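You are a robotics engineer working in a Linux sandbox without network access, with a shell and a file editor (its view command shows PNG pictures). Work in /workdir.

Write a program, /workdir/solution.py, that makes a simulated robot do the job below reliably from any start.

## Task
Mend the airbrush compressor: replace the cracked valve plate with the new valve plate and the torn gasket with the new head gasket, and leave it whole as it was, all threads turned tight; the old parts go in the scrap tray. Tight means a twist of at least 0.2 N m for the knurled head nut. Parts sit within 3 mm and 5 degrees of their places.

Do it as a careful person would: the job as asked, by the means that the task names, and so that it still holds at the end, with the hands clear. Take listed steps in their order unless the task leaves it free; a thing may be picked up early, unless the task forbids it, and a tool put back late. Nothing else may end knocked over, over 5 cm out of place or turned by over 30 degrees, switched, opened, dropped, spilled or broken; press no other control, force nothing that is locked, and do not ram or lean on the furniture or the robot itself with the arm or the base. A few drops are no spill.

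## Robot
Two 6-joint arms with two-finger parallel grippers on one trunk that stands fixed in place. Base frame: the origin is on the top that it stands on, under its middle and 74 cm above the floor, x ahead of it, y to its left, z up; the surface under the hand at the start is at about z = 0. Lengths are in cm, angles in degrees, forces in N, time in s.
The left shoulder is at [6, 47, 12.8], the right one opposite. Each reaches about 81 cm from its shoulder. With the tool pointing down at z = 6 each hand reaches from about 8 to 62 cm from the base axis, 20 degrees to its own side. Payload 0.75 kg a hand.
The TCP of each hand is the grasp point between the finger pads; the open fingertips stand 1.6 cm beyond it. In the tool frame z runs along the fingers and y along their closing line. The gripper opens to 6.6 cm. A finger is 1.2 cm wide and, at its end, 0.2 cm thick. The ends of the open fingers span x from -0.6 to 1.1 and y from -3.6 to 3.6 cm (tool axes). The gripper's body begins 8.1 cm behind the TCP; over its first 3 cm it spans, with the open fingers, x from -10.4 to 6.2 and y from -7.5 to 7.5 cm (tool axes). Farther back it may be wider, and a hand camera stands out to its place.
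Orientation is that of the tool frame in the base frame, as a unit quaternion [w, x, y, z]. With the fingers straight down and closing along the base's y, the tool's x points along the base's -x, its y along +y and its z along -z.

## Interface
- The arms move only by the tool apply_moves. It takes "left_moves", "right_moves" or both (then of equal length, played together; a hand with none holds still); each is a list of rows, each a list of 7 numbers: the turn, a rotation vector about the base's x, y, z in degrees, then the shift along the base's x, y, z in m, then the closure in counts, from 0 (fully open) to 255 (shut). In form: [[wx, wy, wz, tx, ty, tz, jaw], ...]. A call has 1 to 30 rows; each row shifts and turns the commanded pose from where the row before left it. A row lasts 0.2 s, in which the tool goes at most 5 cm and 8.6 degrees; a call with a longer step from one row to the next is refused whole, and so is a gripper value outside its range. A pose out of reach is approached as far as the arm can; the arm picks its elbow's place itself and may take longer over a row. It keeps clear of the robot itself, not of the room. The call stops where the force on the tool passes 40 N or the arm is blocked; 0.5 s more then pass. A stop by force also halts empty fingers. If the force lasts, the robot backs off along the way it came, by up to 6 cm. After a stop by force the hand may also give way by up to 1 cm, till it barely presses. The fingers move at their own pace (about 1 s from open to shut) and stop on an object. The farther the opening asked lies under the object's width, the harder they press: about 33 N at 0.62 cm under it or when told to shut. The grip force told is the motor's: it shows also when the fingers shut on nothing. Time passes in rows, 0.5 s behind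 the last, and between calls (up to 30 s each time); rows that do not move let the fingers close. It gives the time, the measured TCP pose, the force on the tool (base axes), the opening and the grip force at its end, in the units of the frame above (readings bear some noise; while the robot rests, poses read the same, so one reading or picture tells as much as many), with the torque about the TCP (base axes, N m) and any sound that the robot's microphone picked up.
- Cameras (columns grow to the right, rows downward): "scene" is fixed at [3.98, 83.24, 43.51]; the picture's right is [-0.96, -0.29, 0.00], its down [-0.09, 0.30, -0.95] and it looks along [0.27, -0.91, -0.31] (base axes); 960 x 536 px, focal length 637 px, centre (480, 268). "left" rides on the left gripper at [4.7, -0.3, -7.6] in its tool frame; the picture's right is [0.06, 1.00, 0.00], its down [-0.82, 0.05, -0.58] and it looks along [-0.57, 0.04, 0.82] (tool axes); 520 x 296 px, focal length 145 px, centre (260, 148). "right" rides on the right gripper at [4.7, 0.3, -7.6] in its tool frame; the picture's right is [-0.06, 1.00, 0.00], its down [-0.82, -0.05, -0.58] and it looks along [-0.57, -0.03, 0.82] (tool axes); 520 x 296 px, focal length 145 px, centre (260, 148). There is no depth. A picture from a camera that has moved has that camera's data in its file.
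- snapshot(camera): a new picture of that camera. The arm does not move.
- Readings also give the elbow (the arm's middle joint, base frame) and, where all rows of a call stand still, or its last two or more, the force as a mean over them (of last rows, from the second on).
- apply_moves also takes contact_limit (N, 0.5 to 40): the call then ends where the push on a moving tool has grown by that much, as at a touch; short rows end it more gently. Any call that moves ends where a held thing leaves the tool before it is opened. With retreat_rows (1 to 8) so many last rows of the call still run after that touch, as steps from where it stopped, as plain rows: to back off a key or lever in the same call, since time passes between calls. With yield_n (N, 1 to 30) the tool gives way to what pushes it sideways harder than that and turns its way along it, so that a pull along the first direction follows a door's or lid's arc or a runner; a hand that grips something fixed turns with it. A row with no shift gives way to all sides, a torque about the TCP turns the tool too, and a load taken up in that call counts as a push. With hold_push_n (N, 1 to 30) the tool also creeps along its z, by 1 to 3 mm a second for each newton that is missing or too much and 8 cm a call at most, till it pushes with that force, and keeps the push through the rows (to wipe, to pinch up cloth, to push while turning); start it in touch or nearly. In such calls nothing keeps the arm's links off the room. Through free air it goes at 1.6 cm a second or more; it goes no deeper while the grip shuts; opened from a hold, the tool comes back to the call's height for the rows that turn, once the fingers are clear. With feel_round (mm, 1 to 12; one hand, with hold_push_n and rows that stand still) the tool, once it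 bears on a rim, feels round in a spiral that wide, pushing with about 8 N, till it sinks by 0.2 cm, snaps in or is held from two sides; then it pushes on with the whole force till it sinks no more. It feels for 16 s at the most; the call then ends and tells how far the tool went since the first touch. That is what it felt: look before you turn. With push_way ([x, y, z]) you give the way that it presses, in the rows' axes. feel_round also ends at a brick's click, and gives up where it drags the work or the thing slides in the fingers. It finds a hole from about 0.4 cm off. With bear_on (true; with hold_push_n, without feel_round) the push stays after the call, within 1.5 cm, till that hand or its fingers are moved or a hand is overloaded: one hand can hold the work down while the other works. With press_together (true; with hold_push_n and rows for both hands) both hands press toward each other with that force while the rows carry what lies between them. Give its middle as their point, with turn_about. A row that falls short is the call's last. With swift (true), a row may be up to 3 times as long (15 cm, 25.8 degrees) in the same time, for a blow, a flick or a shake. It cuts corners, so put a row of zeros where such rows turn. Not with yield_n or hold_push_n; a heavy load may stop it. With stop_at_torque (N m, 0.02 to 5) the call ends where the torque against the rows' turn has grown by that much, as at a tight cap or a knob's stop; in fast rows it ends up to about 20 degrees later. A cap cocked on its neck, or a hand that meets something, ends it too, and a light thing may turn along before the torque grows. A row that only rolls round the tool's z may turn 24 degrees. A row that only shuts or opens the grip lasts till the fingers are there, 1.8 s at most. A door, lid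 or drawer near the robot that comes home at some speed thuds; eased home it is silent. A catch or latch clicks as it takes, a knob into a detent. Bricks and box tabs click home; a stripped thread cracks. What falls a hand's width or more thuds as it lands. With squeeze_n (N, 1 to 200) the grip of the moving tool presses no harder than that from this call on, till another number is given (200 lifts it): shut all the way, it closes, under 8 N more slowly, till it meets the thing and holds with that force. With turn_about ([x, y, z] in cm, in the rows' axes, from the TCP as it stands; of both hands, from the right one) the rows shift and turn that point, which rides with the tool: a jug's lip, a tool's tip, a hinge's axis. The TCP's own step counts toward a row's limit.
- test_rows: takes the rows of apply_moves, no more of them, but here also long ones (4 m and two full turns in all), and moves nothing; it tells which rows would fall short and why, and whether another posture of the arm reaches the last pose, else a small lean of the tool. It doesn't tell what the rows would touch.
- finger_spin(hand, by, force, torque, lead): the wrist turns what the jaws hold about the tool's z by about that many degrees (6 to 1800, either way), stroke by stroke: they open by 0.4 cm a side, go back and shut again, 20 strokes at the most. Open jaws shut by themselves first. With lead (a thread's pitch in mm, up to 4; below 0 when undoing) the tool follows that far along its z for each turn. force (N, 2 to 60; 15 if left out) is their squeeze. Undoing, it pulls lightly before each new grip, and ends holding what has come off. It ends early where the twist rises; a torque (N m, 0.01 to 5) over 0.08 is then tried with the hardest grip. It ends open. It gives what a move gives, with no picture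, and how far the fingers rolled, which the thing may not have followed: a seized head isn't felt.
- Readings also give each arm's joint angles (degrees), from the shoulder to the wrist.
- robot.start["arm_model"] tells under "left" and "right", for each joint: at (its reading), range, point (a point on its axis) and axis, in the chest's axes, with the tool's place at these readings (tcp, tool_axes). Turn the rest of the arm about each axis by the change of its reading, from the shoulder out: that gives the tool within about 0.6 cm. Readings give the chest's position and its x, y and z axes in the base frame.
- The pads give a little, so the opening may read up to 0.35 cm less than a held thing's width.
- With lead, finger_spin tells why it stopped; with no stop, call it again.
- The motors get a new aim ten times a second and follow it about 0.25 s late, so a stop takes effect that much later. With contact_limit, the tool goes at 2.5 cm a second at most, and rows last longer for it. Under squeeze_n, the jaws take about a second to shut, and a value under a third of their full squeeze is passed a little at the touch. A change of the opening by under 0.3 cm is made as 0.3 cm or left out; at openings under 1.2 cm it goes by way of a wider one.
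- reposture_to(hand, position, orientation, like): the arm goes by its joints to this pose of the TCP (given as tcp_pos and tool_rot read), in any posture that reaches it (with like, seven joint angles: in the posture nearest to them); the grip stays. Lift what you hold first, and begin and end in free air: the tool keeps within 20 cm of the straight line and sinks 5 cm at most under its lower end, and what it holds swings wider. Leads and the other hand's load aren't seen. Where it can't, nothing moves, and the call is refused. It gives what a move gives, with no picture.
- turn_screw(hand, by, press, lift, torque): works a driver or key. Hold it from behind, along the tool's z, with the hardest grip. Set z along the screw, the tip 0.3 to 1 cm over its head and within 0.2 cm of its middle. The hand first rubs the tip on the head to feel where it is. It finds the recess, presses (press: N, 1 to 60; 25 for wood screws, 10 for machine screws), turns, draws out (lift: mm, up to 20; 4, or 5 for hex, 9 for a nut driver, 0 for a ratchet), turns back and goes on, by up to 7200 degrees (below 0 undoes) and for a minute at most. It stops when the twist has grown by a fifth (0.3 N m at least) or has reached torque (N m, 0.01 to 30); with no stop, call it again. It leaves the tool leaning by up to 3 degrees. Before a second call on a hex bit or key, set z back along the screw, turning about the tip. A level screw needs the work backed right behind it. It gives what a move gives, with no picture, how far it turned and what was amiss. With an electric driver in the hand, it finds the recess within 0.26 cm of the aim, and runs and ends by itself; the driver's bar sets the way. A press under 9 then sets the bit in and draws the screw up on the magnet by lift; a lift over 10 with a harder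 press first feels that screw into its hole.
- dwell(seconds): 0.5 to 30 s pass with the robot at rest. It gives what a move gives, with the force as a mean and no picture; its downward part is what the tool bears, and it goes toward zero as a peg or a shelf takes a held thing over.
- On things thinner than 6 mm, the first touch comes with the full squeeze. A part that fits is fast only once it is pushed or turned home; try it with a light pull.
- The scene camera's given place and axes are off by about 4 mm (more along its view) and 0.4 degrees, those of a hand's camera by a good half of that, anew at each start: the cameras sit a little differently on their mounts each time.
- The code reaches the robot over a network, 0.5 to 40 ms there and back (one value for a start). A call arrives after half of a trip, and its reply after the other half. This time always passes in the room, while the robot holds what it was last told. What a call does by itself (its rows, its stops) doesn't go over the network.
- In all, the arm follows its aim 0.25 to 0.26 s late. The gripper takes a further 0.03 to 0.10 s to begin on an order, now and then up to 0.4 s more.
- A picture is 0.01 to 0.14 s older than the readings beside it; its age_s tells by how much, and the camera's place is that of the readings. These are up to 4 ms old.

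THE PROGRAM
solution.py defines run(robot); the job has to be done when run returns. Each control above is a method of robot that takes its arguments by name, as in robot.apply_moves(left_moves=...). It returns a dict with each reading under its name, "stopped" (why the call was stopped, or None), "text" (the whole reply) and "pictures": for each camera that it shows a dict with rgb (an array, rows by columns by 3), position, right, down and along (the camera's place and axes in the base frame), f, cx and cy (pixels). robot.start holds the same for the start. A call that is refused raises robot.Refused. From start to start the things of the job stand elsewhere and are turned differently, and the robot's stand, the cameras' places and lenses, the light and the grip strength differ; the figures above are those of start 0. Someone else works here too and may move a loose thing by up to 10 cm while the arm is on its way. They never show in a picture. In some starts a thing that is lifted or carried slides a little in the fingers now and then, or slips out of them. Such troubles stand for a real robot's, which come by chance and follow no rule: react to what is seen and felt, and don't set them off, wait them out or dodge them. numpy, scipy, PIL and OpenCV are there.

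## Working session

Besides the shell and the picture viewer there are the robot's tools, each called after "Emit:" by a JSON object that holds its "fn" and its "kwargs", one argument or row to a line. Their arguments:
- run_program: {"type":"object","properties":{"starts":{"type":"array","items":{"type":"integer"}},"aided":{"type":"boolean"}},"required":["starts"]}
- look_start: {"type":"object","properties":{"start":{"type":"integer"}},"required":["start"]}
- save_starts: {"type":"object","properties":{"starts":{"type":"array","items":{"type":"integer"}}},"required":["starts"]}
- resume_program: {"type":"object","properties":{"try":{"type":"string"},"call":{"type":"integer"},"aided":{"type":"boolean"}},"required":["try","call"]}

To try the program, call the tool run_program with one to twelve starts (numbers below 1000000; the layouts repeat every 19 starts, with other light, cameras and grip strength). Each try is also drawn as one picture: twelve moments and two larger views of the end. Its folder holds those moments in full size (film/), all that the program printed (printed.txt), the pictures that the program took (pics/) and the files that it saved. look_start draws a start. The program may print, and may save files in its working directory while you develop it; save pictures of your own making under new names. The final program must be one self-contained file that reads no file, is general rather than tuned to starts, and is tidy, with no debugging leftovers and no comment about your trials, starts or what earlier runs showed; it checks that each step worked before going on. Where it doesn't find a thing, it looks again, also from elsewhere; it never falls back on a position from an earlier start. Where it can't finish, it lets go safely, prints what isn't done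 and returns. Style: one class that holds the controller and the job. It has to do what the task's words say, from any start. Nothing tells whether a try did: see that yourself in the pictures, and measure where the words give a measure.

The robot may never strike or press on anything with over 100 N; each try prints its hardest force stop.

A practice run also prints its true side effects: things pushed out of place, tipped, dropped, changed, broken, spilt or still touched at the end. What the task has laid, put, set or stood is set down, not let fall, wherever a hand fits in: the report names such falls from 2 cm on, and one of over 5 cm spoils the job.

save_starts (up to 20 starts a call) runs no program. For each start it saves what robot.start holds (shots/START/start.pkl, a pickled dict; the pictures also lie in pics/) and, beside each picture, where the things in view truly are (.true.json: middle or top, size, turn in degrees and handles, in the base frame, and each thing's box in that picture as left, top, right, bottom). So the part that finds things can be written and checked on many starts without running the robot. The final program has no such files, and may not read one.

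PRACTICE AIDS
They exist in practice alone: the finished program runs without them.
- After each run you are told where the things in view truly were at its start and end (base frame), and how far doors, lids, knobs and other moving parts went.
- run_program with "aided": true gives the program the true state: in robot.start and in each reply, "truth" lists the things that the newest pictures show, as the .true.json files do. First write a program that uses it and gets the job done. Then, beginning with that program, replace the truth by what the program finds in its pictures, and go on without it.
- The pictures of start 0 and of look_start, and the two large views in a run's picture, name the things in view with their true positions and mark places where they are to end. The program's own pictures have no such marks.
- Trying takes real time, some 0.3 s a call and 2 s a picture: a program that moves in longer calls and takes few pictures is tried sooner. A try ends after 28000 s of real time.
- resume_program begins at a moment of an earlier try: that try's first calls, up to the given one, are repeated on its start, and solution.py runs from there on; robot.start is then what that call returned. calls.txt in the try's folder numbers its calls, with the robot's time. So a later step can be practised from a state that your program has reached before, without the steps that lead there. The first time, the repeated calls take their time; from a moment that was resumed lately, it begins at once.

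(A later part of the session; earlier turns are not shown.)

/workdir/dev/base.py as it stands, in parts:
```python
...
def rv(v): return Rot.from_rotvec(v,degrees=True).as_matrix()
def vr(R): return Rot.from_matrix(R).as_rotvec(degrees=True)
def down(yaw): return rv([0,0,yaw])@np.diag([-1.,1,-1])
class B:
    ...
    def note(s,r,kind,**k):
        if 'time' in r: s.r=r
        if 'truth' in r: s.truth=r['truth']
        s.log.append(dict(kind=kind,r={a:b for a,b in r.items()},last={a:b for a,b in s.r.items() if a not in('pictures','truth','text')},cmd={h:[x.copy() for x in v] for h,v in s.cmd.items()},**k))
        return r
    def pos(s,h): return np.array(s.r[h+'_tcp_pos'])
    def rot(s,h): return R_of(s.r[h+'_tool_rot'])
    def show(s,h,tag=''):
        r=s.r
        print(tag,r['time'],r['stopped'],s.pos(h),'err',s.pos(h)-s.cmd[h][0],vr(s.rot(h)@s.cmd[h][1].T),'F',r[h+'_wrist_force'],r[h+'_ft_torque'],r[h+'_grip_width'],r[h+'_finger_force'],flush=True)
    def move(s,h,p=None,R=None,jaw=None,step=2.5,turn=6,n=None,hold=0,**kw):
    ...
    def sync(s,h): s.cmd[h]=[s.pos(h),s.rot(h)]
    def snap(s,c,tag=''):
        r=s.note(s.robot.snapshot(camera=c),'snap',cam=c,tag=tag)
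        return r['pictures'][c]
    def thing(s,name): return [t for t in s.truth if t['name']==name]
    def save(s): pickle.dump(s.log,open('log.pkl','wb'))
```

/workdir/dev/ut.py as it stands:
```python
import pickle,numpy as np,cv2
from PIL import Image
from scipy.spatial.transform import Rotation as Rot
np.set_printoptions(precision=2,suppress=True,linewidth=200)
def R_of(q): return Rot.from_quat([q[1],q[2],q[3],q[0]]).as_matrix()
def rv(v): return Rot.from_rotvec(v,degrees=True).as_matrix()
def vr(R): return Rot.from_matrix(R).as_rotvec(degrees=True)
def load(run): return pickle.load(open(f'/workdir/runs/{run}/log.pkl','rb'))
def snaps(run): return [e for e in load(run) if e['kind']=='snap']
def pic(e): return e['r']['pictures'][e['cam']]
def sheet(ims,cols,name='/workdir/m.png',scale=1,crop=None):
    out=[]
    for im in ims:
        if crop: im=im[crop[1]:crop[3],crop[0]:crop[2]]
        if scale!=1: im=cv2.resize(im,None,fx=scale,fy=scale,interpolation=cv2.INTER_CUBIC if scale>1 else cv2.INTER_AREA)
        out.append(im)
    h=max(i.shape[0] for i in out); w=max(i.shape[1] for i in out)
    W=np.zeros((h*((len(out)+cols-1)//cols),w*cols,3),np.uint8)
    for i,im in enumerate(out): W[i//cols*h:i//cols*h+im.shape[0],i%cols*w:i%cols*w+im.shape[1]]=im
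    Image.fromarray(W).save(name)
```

View /workdir/m.png

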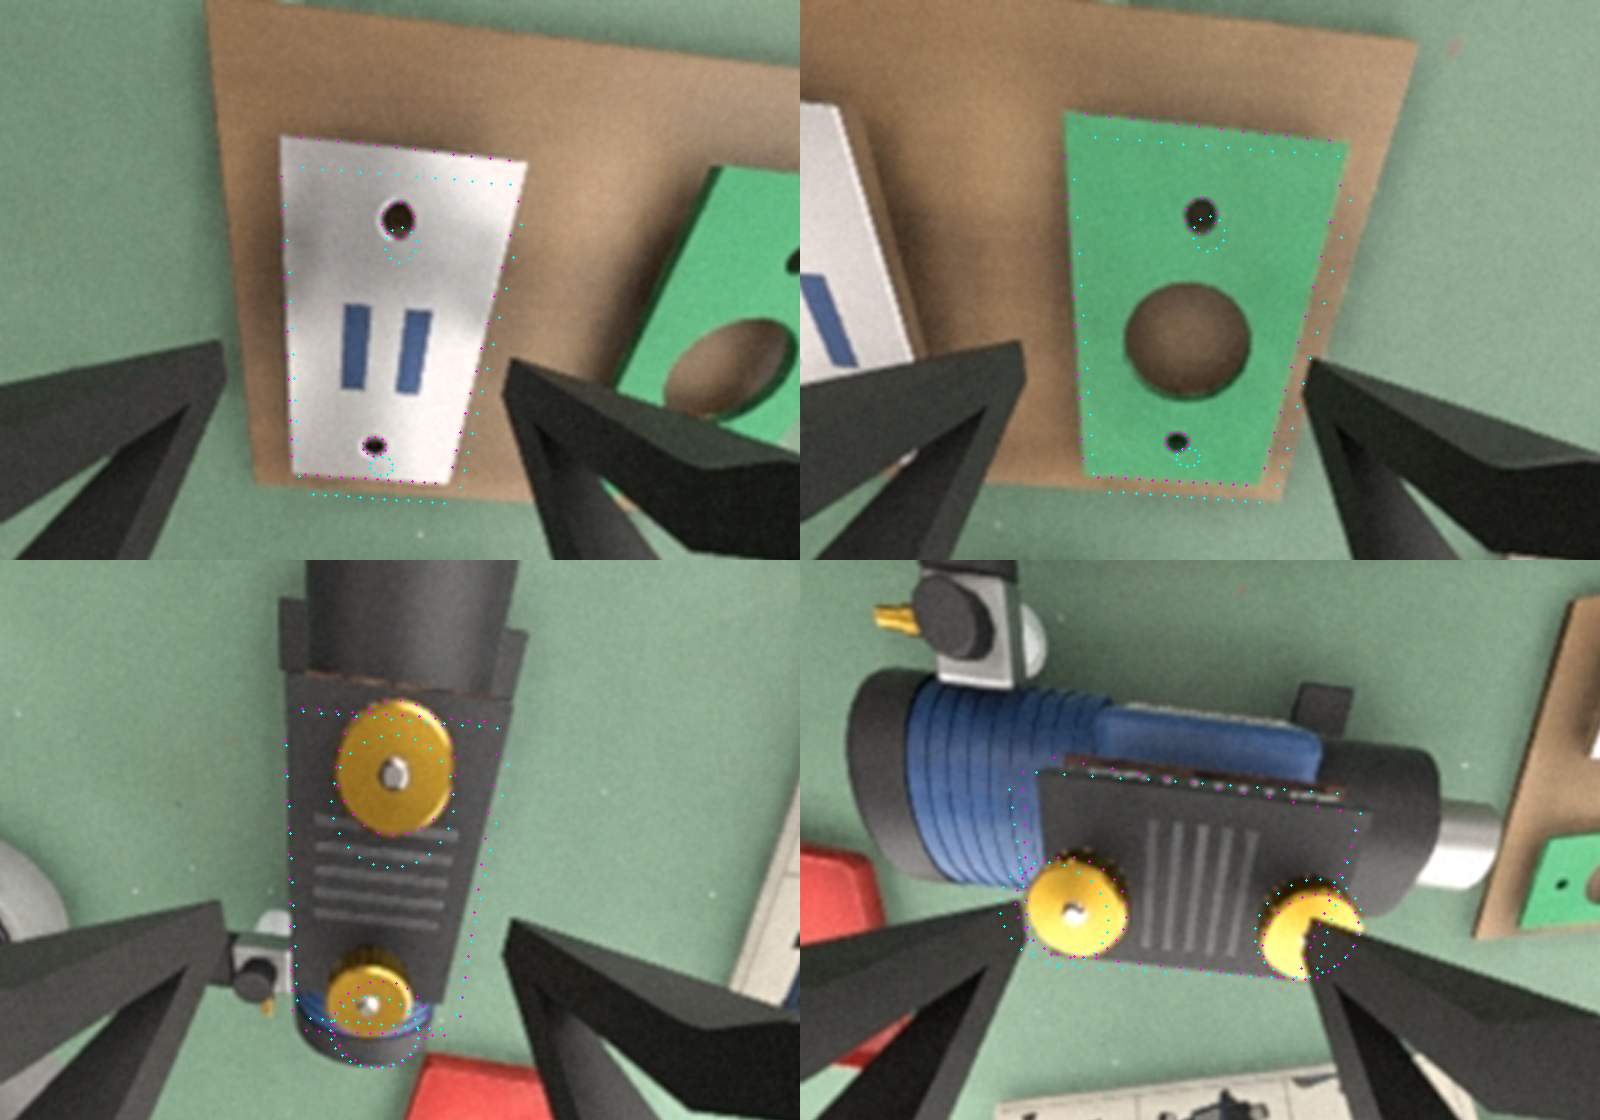

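```bash
cd /workdir; cat >> dev/base.py <<'E'
    def settle(s,h,p,R,tol=.08,n=6,**kw):
        p=np.array(p,float)
        for i in range(n):
            e=p-s.pos(h); w=vr(R@s.rot(h).T)
            if np.linalg.norm(e)<tol and np.linalg.norm(w)<.4: break
            s.move(h,s.cmd[h][0]+e,rv(w)@s.cmd[h][1],**kw)
        return i
    def go(s,h,p,R=None,**kw):
        R=s.want if R is None else R; s.want=R
        s.move(h,s.cmd[h][0]+p-s.pos(h),R@s.rot(h).T@s.cmd[h][1],**kw); return s.settle(h,p,R)
    def call(s,name,h,**kw):
        r=s.note(getattr(s.robot,name)(**kw),name)
        print(name,kw,{k:v for k,v in r.items() if not k.startswith(('left_','right_','chest','truth','text','pictures'))}); s.show(h)
        return r
    def tell(s,*names):
        print('   T',[(t['name'],t['centre'],t['yaw'],t['tilt']) for t in s.truth if t['name'] in names])
def jaw(w): return int(round(np.clip(255*(1-w/6.6),0,255)))
E
cat > dev/e3.py <<'E'
def run(robot):
    b=B(robot)
    try: go(b)
    finally: b.save()
def go(b):
    h='left'
    b.move('right',[30,-40,33])
    cov=b.thing('head cover')[0]; c=np.array(cov['centre']); yaw=cov['yaw']
    dp=np.array([.3,.2,-.5]); dR=rv([2,1.8,-2])
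    nuts=[np.array(t['centre']) for t in b.thing('knurled head nut')]
    R=dR@down(yaw)
    for k,n in enumerate(nuts):
        print(b.go(h,np.array([n[0],n[1],22])+dp,R,jaw=jaw(4.2))); b.show(h); b.snap(h,'nut')
        print(b.go(h,np.array([n[0],n[1],19.2])+dp,R)); b.show(h); b.snap(h,'nut')
        b.move(h,jaw=255,squeeze_n=15); b.show(h,'grip'); b.snap(h,'nut'); b.snap('scene'); b.tell('knurled head nut')
        for i in range(4):
            r=b.call('finger_spin',h,hand=h,by=-720,force=20,lead=-1.0); b.snap(h,'nut'); b.tell('knurled head nut','airbrush compressor')
            if r[h+'_finger_force']>3: break
        b.sync(h); b.jaw[h]=255
        b.move(h,b.pos(h)+[0,0,4]); b.show(h); b.snap(h,'nut'); b.snap('scene'); b.tell('knurled head nut','airbrush compressor')
        break
E
cat dev/base.py dev/e3.py > solution.py
```

```text
(no output)
```

Emit:
{"fn": "run_program", "kwargs": {
  "starts": [0],
  "aided": true
}}

```text
start 0: the program ran to its end; ended at 54 s after 25 calls; force stops 0; side effects: none; picture: runs/004_start0/film.png
truly, at the start (base frame, cm): airbrush compressor middle [27.9, 3.1, 9.5], turned -106.0 degrees; valve plate middle [28.7, 27.9, 2.0], turned -94.0 degrees; head gasket middle [38.3, 27.3, 1.9], turned -94.0 degrees; cylinder head middle [29.3, 2.7, 14.2], turned -106.0 degrees; head cover middle [29.3, 2.7, 15.9], turned -106.0 degrees; spacer sleeve middle [30.2, 5.6, 16.9], turned -106.0 degrees; spacer sleeve middle [28.5, -0.3, 16.9], turned -106.0 degrees; knurled head nut middle [30.2, 5.6, 18.1], turned -106.0 degrees; knurled head nut middle [28.5, -0.3, 18.1], turned -106.0 degrees; cracked valve plate middle [29.3, 2.7, 12.2], turned -106.0 degrees; torn gasket middle [29.3,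 2.7, 12.8], turned -106.0 degrees; scrap tray inside top [35.2, -29.5, 0.4], turned -111.0 degrees; spares board middle [33.5, 27.6, 0.8], turned -94.0 degrees; scrap tray middle [35.2, -29.5, 1.3], turned -111.0 degrees; compressor leaflet middle [62.6, 0.0, 13.3], turned -90.0 degrees
truly, at the end (base frame, cm): airbrush compressor middle [27.9, 3.1, 9.5], turned -106.0 degrees; valve plate middle [28.7, 27.9, 2.0], turned -94.0 degrees; head gasket middle [38.3, 27.3, 1.9], turned -94.0 degrees; cylinder head middle [29.3, 2.7, 14.2], turned -106.0 degrees; head cover middle [29.3, 2.7, 15.9], turned -106.0 degrees; spacer sleeve middle [30.2, 5.6, 16.9], turned -106.0 degrees; spacer sleeve middle [28.5, -0.3, 16.9], turned -106.0 degrees; knurled head nut middle [30.2, 5.6, 18.1], turned -106.0 degrees; knurled head nut middle [28.5, -0.3, 18.1], turned -106.0 degrees; cracked valve plate middle [29.3, 2.7, 12.2], turned -106.0 degrees; torn gasket middle [29.3, 2.7, 12.8], turned -106.0 degrees; scrap tray inside top [35.2, -29.5, 0.4], turned -111.0 degrees; polishing cloth middle [33.8, -52.4, 1.7], its own corners [[34.6, -53.3, 0.1], [39.1, -43.9, 0.1], [36.4, -45.2, 3.4], [26.4, -65.6, 0.1]], 26% lying open; spares board middle [33.5, 27.6, 0.8], turned -94.0 degrees; scrap tray middle [35.2, -29.5, 1.3], turned -111.0 degrees; compressor leaflet middle [62.6, 0.0, 13.3], turned -90.0 degrees
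4
 10.1 None [30.44  5.77 21.52] err [ 0.2   0.05 -0.91] [ 1.54  2.28 -0.11] F [4.4, -7.8, 2.0] [-0.04, -0.04, -0.1] 4.2 0.1
5
 15.6 None [30.59  5.78 18.66] err [-0.41  0.25 -0.2 ] [1.1  2.18 0.08] F [-1.3, 2.8, -0.7] [0.05, 0.05, 0.04] 4.2 0.0
grip 17.2 None [30.44  5.78 18.65] err [-0.56  0.25 -0.21] [ 1.29  2.31 -0.08] F [-0.6, -2.4, 5.2] [0.21, 0.1, 0.15] 2.53 12.3
   T [('knurled head nut', [30.2, 5.6, 18.1], -106.0, 0), ('knurled head nut', [28.5, -0.3, 18.1], -106.0, 0)]
finger_spin {'hand': 'left', 'by': -720, 'force': 20, 'lead': -1.0} {'stopped': 'the force on the tool changed by as much as was asked; the commanded pose is now the measured one', 'time': 49.0, 'fingers rolled': -8.0, 'strokes': 1}
 49.0 the force on the tool changed by as much as was asked; the commanded pose is now the measured one [30.24  5.85 21.82] err [-0.76  0.32  2.96] [ 2.88  0.07 67.72] F [-2.2, 3.9, -3.8] [-0.06, -0.01, 0.03] 6.6 0.0
   T [('airbrush compressor', [27.9, 3.1, 9.5], -106.0, 0), ('knurled head nut', [30.2, 5.6, 18.1], -106.0, 0), ('knurled head nut', [28.5, -0.3, 18.1], -106.0, 0)]
finger_spin {'hand': 'left', 'by': -720, 'force': 20, 'lead': -1.0} {'stopped': 'the jaws are shut, and hold nothing', 'time': 53.1, 'fingers rolled': 0.0, 'strokes': 0}
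 53.1 the jaws are shut, and hold nothing [30.34  5.68 21.79] err [-0.66  0.15  2.93] [ 2.3   0.25 67.73] F [4.6, -8.4, 2.9] [0.04, 0.03, -0.08] 0.0 5.8
   T [('airbrush compressor', [27.9, 3.1, 9.5], -106.0, 0), ('knurled head nut', [30.2, 5.6, 18.1], -106.0, 0), ('knurled head nut', [28.5, -0.3, 18.1], -106.0, 0)]
 54.1 None [30.17  5.97 26.32] err [-0.17  0.29  0.53] [-0.52 -0.42  0.04] F [-5.8, 10.6, -6.1] [0.0, -0.06, -0.1] 0.0 6.0
   T [('airbrush compressor', [27.9, 3.1, 9.5], -106.0, 0), ('knurled head nut', [30.2, 5.6, 18.1], -106.0, 0), ('knurled head nut', [28.5, -0.3, 18.1], -106.0, 0)]
```

```bash
cd /workdir/dev; python3 -c "
from ut import *
L=load('004_start0')
for e in L:
    if e['kind']=='finger_spin': print(e['r']['text'])
S=snaps('004_start0'); print(len(S))
sheet([pic(e)['rgb'] for e in S if e['cam']=='left'],3,scale=2,crop=(90,0,430,180))
"; cat ../runs/004_start0/calls.txt | tail -12
```

```text
time: 49.0
left_tcp_pos: [30.24, 5.85, 21.82]
left_tool_rot: [-0.028, 0.345, 0.938, 0.017]
left_wrist_force: [-2.2, 3.9, -3.8]
left_ft_torque: [-0.06, -0.01, 0.03]
left_grip_width: 6.6
left_finger_force: 0.0
left_joint angles: [59.2, 28.6, 0.0, 51.0, 0.6, 104.2, 19.0]
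left_elbow: [16.01, 30.2, 36.29]
right_tcp_pos: [30.19, -40.21, 33.31]
right_tool_rot: [-0.007, -0.002, 1.0, 0.0]
right_wrist_force: [-0.6, 0.4, 0.1]
right_ft_torque: [-0.05, 0.09, -0.05]
right_grip_width: 6.6
right_finger_force: 0.1
right_joint angles: [15.5, -16.6, 0.0, 87.1, 0.2, 110.4, 15.3]
right_elbow: [3.2, -47.81, 43.29]
chest position: [0.01, -0.01, 12.82]
chest axes: [[1.0, 0.0, 0.0], [0.0, 1.0, 0.0], [0.0, 0.0, 1.0]]
stopped: the force on the tool changed by as much as was asked; the commanded pose is now the measured one
fingers rolled: -8.0
strokes: 1
time: 53.1
left_tcp_pos: [30.34, 5.68, 21.79]
left_tool_rot: [-0.025, 0.345, 0.938, 0.013]
left_wrist_force: [4.6, -8.4, 2.9]
left_mean force: [4.98, -8.34, 2.68]
left_ft_torque: [0.04, 0.03, -0.08]
left_grip_width: 0.0
left_finger_force: 5.8
left_joint angles: [59.2, 28.5, 0.0, 51.2, 0.6, 103.5, 19.0]
left_elbow: [16.01, 30.2, 36.29]
right_tcp_pos: [30.19, -40.21, 33.31]
right_tool_rot: [-0.007, -0.002, 1.0, 0.0]
right_wrist_force: [-0.7, 0.2, -0.4]
right_mean force: [-0.15, 0.21, 0.06]
right_ft_torque: [-0.02, 0.09, -0.08]
right_grip_width: 6.6
right_finger_force: 0.1
right_joint angles: [15.5, -16.6, 0.0, 87.1, 0.2, 110.3, 15.3]
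right_elbow: [3.2, -47.81, 43.29]
chest position: [0.01, -0.01, 12.82]
chest axes: [[1.0, 0.0, 0.0], [0.0, 1.0, 0.0], [0.0, 0.0, 1.0]]
fingers rolled: 0.0
strokes: 0
stopped: the jaws are shut, and hold nothing
8
14 15.6 s apply_moves
15 15.6 s snapshot
16 17.2 s apply_moves
17 17.2 s snapshot
18 17.2 s snapshot
19 49.0 s finger_spin
20 49.0 s snapshot
21 53.1 s finger_spin
22 53.1 s snapshot
23 54.1 s apply_moves
24 54.1 s snapshot
25 54.1 s snapshot
```

View /workdir/m.png

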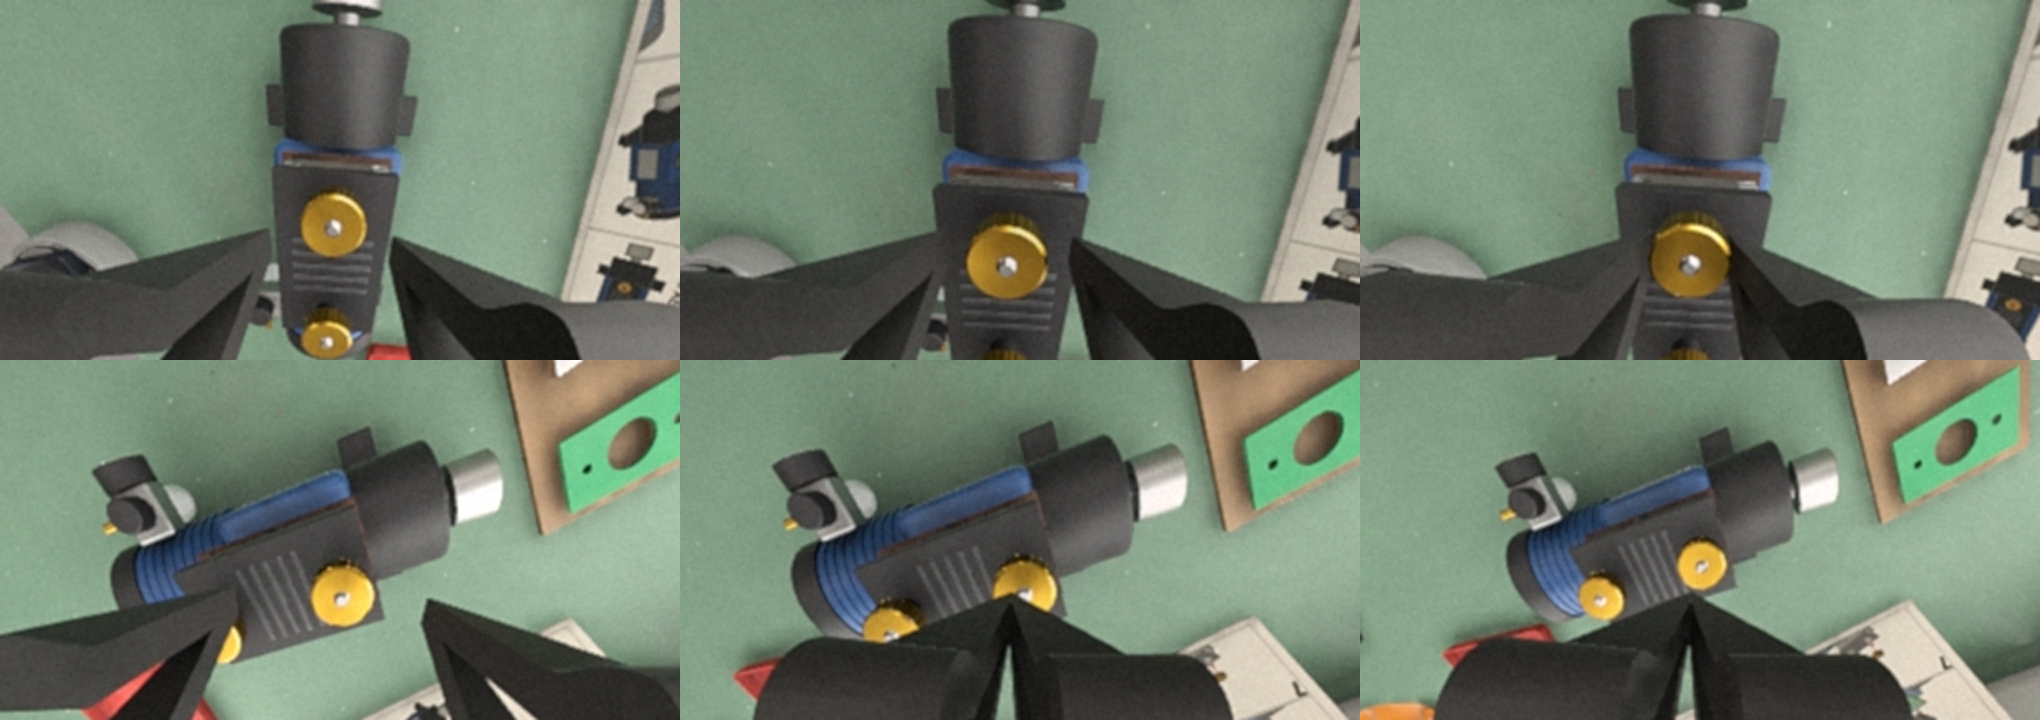

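View /workdir/runs/004_start0/film.png

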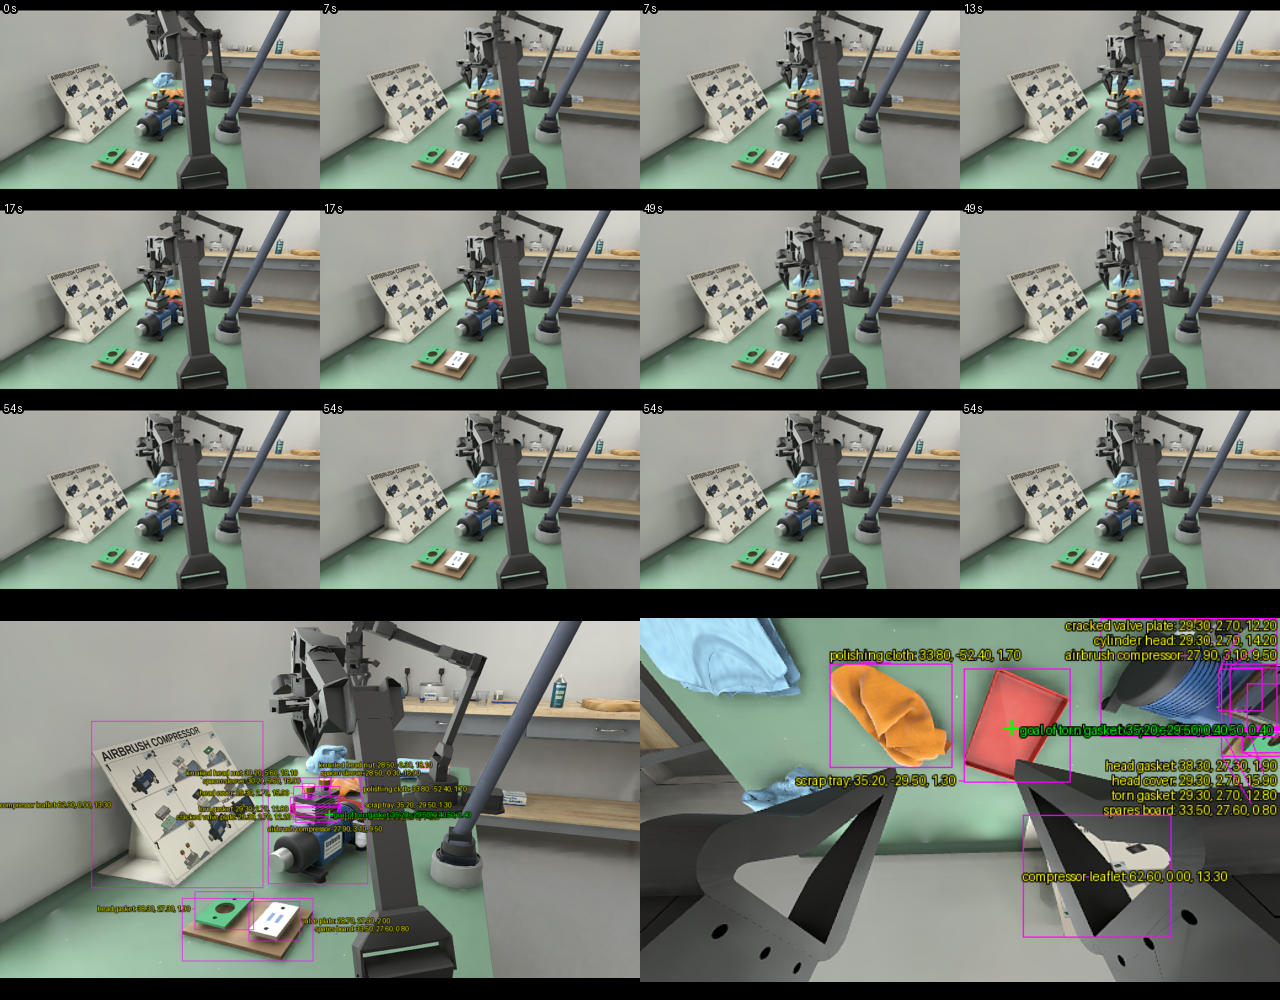

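```bash
cd /workdir; cat >> dev/base.py <<'E'
def roll(b,h,ang,dz=0,per=20,**kw):
    n=int(np.ceil(abs(ang)/per)); z=b.cmd[h][1][:,2]
    R=rv(z*ang)@b.cmd[h][1]; rows=[[*map(float,z*ang/n),*map(float,z*dz/n/100),b.jaw[h]]]*n
    b.cmd[h]=[b.cmd[h][0]+z*dz,R]
    r=b.note(b.robot.apply_moves(**{h+'_moves':rows},**kw),'roll')
    if r['stopped']: b.sync(h)
    return r
E
cat > dev/e4.py <<'E'
def run(robot):
    b=B(robot)
    try: go(b)
    finally: b.save()
def go(b):
    h='left'
    b.move(h,jaw=255,squeeze_n=200); b.show(h,'grip')
    for i in range(8):
        roll(b,h,-5); b.show(h,'roll'); b.tell('knurled head nut','airbrush compressor')
    for i in range(4):
        r=roll(b,h,-40); b.show(h,'roll'); b.tell('knurled head nut','airbrush compressor'); print(r['left_joint angles'])
    for k in range(6):
        b.move(h,jaw=jaw(3.8)); roll(b,h,270); b.show(h,'back'); b.snap(h)
        b.move(h,jaw=255); b.show(h,'grip')
        for i in range(3):
            roll(b,h,-90); b.show(h,'roll'); b.tell('knurled head nut')
E
cat dev/base.py dev/e4.py > solution.py
```

```text
(no output)
```

Emit:
{"fn": "resume_program", "kwargs": {
  "try": "004_start0",
  "call": 16,
  "aided": true
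}}

```text
start 0: the program ran to its end; ended at 93 s after 55 calls; force stops 0; side effects: cp nut0 is still touched; picture: runs/005_start0/film.png
truly, at the start (base frame, cm): airbrush compressor middle [27.9, 3.1, 9.5], turned -106.0 degrees; valve plate middle [28.7, 27.9, 2.0], turned -94.0 degrees; head gasket middle [38.3, 27.3, 1.9], turned -94.0 degrees; cylinder head middle [29.3, 2.7, 14.2], turned -106.0 degrees; head cover middle [29.3, 2.7, 15.9], turned -106.0 degrees; spacer sleeve middle [30.2, 5.6, 16.9], turned -106.0 degrees; spacer sleeve middle [28.5, -0.3, 16.9], turned -106.0 degrees; knurled head nut middle [30.2, 5.6, 18.1], turned -106.0 degrees; knurled head nut middle [28.5, -0.3, 18.1], turned -106.0 degrees; cracked valve plate middle [29.3, 2.7, 12.2], turned -106.0 degrees; torn gasket middle [29.3, 2.7, 12.8], turned -106.0 degrees; scrap tray inside top [35.2, -29.5, 0.4], turned -111.0 degrees; spares board middle [33.5, 27.6, 0.8], turned -94.0 degrees; scrap tray middle [35.2, -29.5, 1.3], turned -111.0 degrees; compressor leaflet middle [62.6, 0.0, 13.3], turned -90.0 degrees
truly, at the end (base frame, cm): airbrush compressor middle [28.0, 3.1, 9.5], turned -107.0 degrees; valve plate middle [28.7, 27.9, 2.0], turned -94.0 degrees; head gasket middle [38.3, 27.3, 1.9], turned -94.0 degrees; cylinder head middle [29.4, 2.7, 14.2], turned -107.0 degrees; head cover middle [29.4, 2.7, 15.9], turned -107.0 degrees; spacer sleeve middle [30.3, 5.6, 16.9], turned -107.0 degrees; spacer sleeve middle [28.5, -0.3, 16.9], turned -107.0 degrees; knurled head nut middle [30.3, 5.6, 18.6], turned -110.0 degrees; knurled head nut middle [28.5, -0.3, 18.1], turned -107.0 degrees; cracked valve plate middle [29.4,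 2.7, 12.2], turned -107.0 degrees; torn gasket middle [29.4, 2.7, 12.8], turned -107.0 degrees; scrap tray inside top [35.2, -29.5, 0.4], turned -111.0 degrees; spares board middle [33.5, 27.6, 0.8], turned -94.0 degrees; compressor leaflet middle [62.6, 0.0, 13.3], turned -90.0 degrees; polishing cloth middle [33.8, -52.4, 1.7], its own corners [[34.6, -53.3, 0.1], [39.1, -43.9, 0.1], [36.4, -45.2, 3.4], [26.4, -65.6, 0.1]], 26% lying open; scrap tray middle [35.2, -29.5, 1.3], turned -111.0 degrees
t', [30.3, 5.6, 18.4], -112.0, 0), ('knurled head nut', [28.5, -0.3, 18.1], -107.0, 0)]
roll 69.5 None [30.55  6.08 18.58] err [ 0.1   0.31 -0.06] [ 3.34  0.21 -0.56] F [-9.0, 14.3, -0.3] [-0.41, -0.02, -0.14] 2.33 33.1
   T [('knurled head nut', [30.3, 5.6, 18.5], -20.0, 0), ('knurled head nut', [28.5, -0.3, 18.1], -107.0, 0)]
roll 71.0 None [30.65  6.03 18.62] err [ 0.2   0.26 -0.02] [ 3.17  2.39 -0.47] F [-6.6, 11.8, 0.3] [-0.02, 0.17, -0.11] 2.33 32.8
   T [('knurled head nut', [30.3, 5.6, 18.5], 70.0, 0), ('knurled head nut', [28.5, -0.3, 18.1], -107.0, 0)]
back 76.4 None [30.56  5.78 18.48] err [ 0.11  0.01 -0.16] [0.14 1.73 1.02] F [-2.4, 3.2, -2.5] [0.09, 0.0, 0.05] 3.83 0.0
grip 77.5 None [30.56  6.11 18.53] err [ 0.11  0.34 -0.11] [0.58 2.32 0.68] F [-4.5, 7.0, 0.2] [0.12, -0.05, 0.12] 2.33 32.9
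roll 79.1 None [30.62  6.05 18.51] err [ 0.17  0.28 -0.13] [ 0.78  0.24 -0.32] F [-3.2, 4.5, 0.7] [0.06, 0.33, -0.11] 2.31 32.9
   T [('knurled head nut', [30.3, 5.6, 18.5], 160.0, 0), ('knurled head nut', [28.5, -0.3, 18.1], -107.0, 0)]
roll 80.6 None [30.7   6.1  18.58] err [ 0.25  0.33 -0.06] [ 3.12  0.09 -0.55] F [-6.1, 12.4, 0.0] [-0.31, 0.02, -0.1] 2.31 32.7
   T [('knurled head nut', [30.3, 5.6, 18.5], -110.0, 0), ('knurled head nut', [28.5, -0.3, 18.1], -107.0, 0)]
roll 82.1 None [30.63  6.18 18.66] err [0.18 0.41 0.02] [ 3.42  2.63 -0.23] F [-9.7, 15.7, 1.2] [-0.14, -0.11, -0.11] 2.31 33.2
   T [('knurled head nut', [30.3, 5.6, 18.6], -20.0, 0), ('knurled head nut', [28.5, -0.3, 18.1], -107.0, 0)]
back 87.2 None [30.6   5.79 18.57] err [ 0.15  0.02 -0.07] [-0.09  1.84  1.14] F [-4.0, 6.8, -2.7] [0.04, -0.05, 0.07] 3.81 0.1
grip 88.2 None [30.56  6.11 18.61] err [ 0.11  0.34 -0.03] [0.47 2.31 0.79] F [-8.3, 12.4, 0.9] [-0.13, -0.19, 0.1] 2.31 33.3
roll 89.7 None [30.63  6.05 18.58] err [ 0.18  0.28 -0.06] [ 0.53  0.16 -0.39] F [-2.6, 5.2, -0.3] [0.1, 0.35, -0.11] 2.31 32.8
   T [('knurled head nut', [30.3, 5.6, 18.6], 70.0, 0), ('knurled head nut', [28.5, -0.3, 18.1], -107.0, 0)]
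roll 91.3 None [30.69  6.09 18.64] err [0.24 0.32 0.  ] [ 2.89 -0.15 -0.33] F [-7.5, 12.9, -0.7] [-0.39, 0.04, -0.1] 2.31 33.0
   T [('knurled head nut', [30.3, 5.6, 18.6], 160.0, 0), ('knurled head nut', [28.5, -0.3, 18.1], -107.0, 0)]
roll 92.8 None [30.63  6.15 18.71] err [0.18 0.38 0.07] [ 3.26  2.47 -0.39] F [-6.7, 12.8, -0.7] [-0.08, 0.13, -0.09] 2.31 33.4
   T [('knurled head nut', [30.3, 5.6, 18.6], -110.0, 0), ('knurled head nut', [28.5, -0.3, 18.1], -107.0, 0)]
```

```bash
cd /workdir; head -42 runs/005_start0/printed.txt | sed -e "s/'airbrush compressor'/C/; s/'knurled head nut'/N/g" | cut -c1-170
```

```text
grip 17.9 None [30.45  5.77 18.64] err [0. 0. 0.] [0. 0. 0.] F [0.2, -2.1, 4.7] [0.23, 0.05, 0.19] 2.5 31.7
roll 18.6 None [30.47  5.76 18.65] err [ 0.02 -0.01  0.01] [-0.03  0.03 -0.99] F [-2.8, 3.2, 0.0] [0.04, 0.21, -0.32] 2.5 31.6
   T [(C, [27.9, 3.1, 9.5], -106.0, 0), (N, [30.2, 5.6, 18.1], -102.0, 0), (N, [28.5, -0.3, 18.1], -106.0, 0)]
roll 19.4 None [30.5   5.76 18.65] err [ 0.05 -0.01  0.01] [-0.05 -0.12 -0.85] F [-1.7, 3.7, -0.1] [0.0, 0.29, -0.27] 2.5 31.8
   T [(C, [27.9, 3.1, 9.5], -106.0, 0), (N, [30.2, 5.6, 18.1], -97.0, 0), (N, [28.5, -0.3, 18.1], -106.0, 0)]
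roll 20.1 None [30.54  5.76 18.66] err [ 0.09 -0.01  0.02] [-0.04 -0.27 -0.58] F [-2.7, 3.6, -0.5] [-0.04, 0.31, -0.18] 2.5 31.9
   T [(C, [27.9, 3.1, 9.5], -106.0, 0), (N, [30.2, 5.6, 18.1], -92.0, 0), (N, [28.5, -0.3, 18.1], -106.0, 0)]
roll 20.9 None [30.57  5.76 18.65] err [ 0.12 -0.01  0.01] [-0.11 -0.33 -0.56] F [0.6, -1.2, 2.8] [-0.01, 0.27, -0.17] 2.5 31.3
   T [(C, [27.9, 3.1, 9.5], -106.0, 0), (N, [30.2, 5.6, 18.1], -87.0, 0), (N, [28.5, -0.3, 18.1], -106.0, 0)]
roll 21.6 None [30.61  5.76 18.66] err [ 0.16 -0.01  0.02] [-0.08 -0.48 -0.53] F [0.7, -2.4, 2.2] [-0.02, 0.31, -0.13] 2.49 31.0
   T [(C, [27.9, 3.1, 9.5], -106.0, 0), (N, [30.2, 5.6, 18.1], -82.0, 0), (N, [28.5, -0.3, 18.1], -106.0, 0)]
roll 22.3 None [30.64  5.76 18.67] err [ 0.19 -0.01  0.03] [-0.13 -0.54 -0.65] F [-5.3, 5.8, 0.2] [-0.18, 0.24, -0.13] 2.49 31.1
   T [(C, [27.9, 3.1, 9.5], -106.0, 0), (N, [30.2, 5.6, 18.1], -77.0, 0), (N, [28.5, -0.3, 18.1], -106.0, 0)]
roll 23.1 None [30.67  5.77 18.67] err [0.22 0.   0.03] [ 0.11 -0.81 -0.69] F [-4.7, 8.2, 0.3] [-0.28, 0.03, -0.12] 2.49 31.9
   T [(C, [27.9, 3.1, 9.5], -106.0, 0), (N, [30.2, 5.6, 18.1], -72.0, 0), (N, [28.5, -0.3, 18.1], -106.0, 0)]
roll 23.8 None [30.7   5.78 18.67] err [0.25 0.01 0.03] [ 0.26 -0.83 -0.35] F [-3.8, 7.1, 0.5] [-0.31, 0.19, -0.14] 2.49 31.2
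   T [(C, [27.9, 3.1, 9.5], -106.0, 0), (N, [30.2, 5.6, 18.1], -67.0, 0), (N, [28.5, -0.3, 18.1], -106.0, 0)]
roll 24.7 None [30.87  5.92 18.69] err [0.42 0.15 0.05] [ 1.54 -0.91 -0.66] F [-3.6, 9.3, -0.1] [-0.37, 0.21, -0.1] 2.5 31.5
   T [(C, [27.9, 3.1, 9.5], -106.0, 0), (N, [30.2, 5.6, 18.2], -28.0, 0), (N, [28.5, -0.3, 18.1], -106.0, 0)]
[59.3, 28.2, 0.0, 57.6, -1.2, 98.0, 30.3]
roll 25.8 None [30.92  6.17 18.73] err [0.47 0.4  0.09] [ 3.   -0.13 -0.33] F [-6.6, 13.3, 0.7] [-0.44, -0.13, -0.14] 2.52 32.0
   T [(C, [27.9, 3.1, 9.5], -106.0, 0), (N, [30.2, 5.6, 18.2], 13.0, 0), (N, [28.5, -0.3, 18.1], -106.0, 0)]
[59.1, 29.2, 0.0, 55.9, -1.3, 100.3, 70.4]
roll 26.8 None [30.81  6.37 18.77] err [0.36 0.6  0.13] [ 3.74  1.11 -0.01] F [-8.2, 15.4, 0.6] [-0.18, -0.18, -0.11] 2.52 32.8
   T [(C, [27.9, 3.1, 9.5], -106.0, 0), (N, [30.2, 5.6, 18.2], 53.0, 0), (N, [28.5, -0.3, 18.1], -106.0, 0)]
[58.9, 29.8, 0.0, 55.0, -0.7, 102.0, 110.5]
roll 27.7 None [30.58  6.43 18.79] err [0.13 0.66 0.15] [ 3.9   2.81 -0.55] F [-5.0, 11.6, 5.7] [-0.06, -0.05, -0.11] 2.52 32.5
   T [(C, [27.9, 3.1, 9.5], -106.0, 0), (N, [30.2, 5.6, 18.2], 93.0, 0), (N, [28.5, -0.3, 18.1], -106.0, 0)]
[58.5, 30.2, 0.0, 54.4, 0.7, 103.1, 149.8]
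back 32.8 None [30.65  5.82 18.52] err [ 0.2   0.05 -0.12] [-0.1   2.08  0.8 ] F [-4.7, 6.4, -2.7] [-0.03, -0.09, 0.06] 3.83 0.0
grip 33.8 None [30.82  6.16 18.57] err [ 0.37  0.39 -0.07] [0.58 2.21 0.56] F [-6.0, 9.8, 0.1] [-0.11, 0.02, 0.09] 2.4 33.1
roll 35.5 None [30.56  6.5  18.55] err [ 0.11  0.73 -0.09] [ 1.67  0.5  -0.32] F [-4.8, 9.8, 2.9] [0.08, 0.12, -0.13] 2.33 33.2
   T [(N, [30.3, 5.6, 18.2], 163.0, 0), (N, [28.5, -0.3, 18.1], -107.0, 0)]
roll 37.1 None [30.29  6.06 18.53] err [-0.16  0.29 -0.11] [ 3.34  0.56 -1.01] F [-9.8, 14.8, -0.2] [-0.19, 0.11, -0.05] 2.33 33.1
   T [(N, [30.3, 5.6, 18.2], -110.0, 0), (N, [28.5, -0.3, 18.1], -107.0, 0)]
roll 38.6 None [30.65  5.75 18.57] err [ 0.2  -0.02 -0.07] [ 2.69  2.39 -0.63] F [-3.4, 4.3, -0.1] [0.02, -0.04, -0.11] 2.33 33.6
   T [(N, [30.3, 5.6, 18.3], -19.0, 0), (N, [28.5, -0.3, 18.1], -107.0, 0)]
back 43.3 None [30.66  5.76 18.62] err [ 0.21 -0.01 -0.02] [0.02 1.85 0.91] F [-4.5, 7.1, -2.1] [-0.01, -0.02, 0.05] 3.83 0.2
grip 44.5 None [30.73  6.11 18.64] err [0.28 0.34 0.  ] [0.58 2.32 0.56] F [-7.0, 10.6, 0.1] [0.06, -0.06, 0.04] 2.33 32.9
roll 46.0 None [30.61  6.19 18.63] err [ 0.16  0.42 -0.01] [ 1.1   0.41 -0.4 ] F [-1.2, 3.0, 6.7] [0.06, 0.32, -0.1] 2.33 32.8
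   T [(N, [30.3, 5.6, 18.3], 69.0, 0), (N, [28.5, -0.3, 18.1], -107.0, 0)]
roll 47.5 None [30.57  6.1  18.68] err [0.12 0.33 0.04] [ 3.    0.09 -0.78] F [-7.8, 14.8, 0.4] [-0.45, -0.03, -0.12] 2.33 33.2
```

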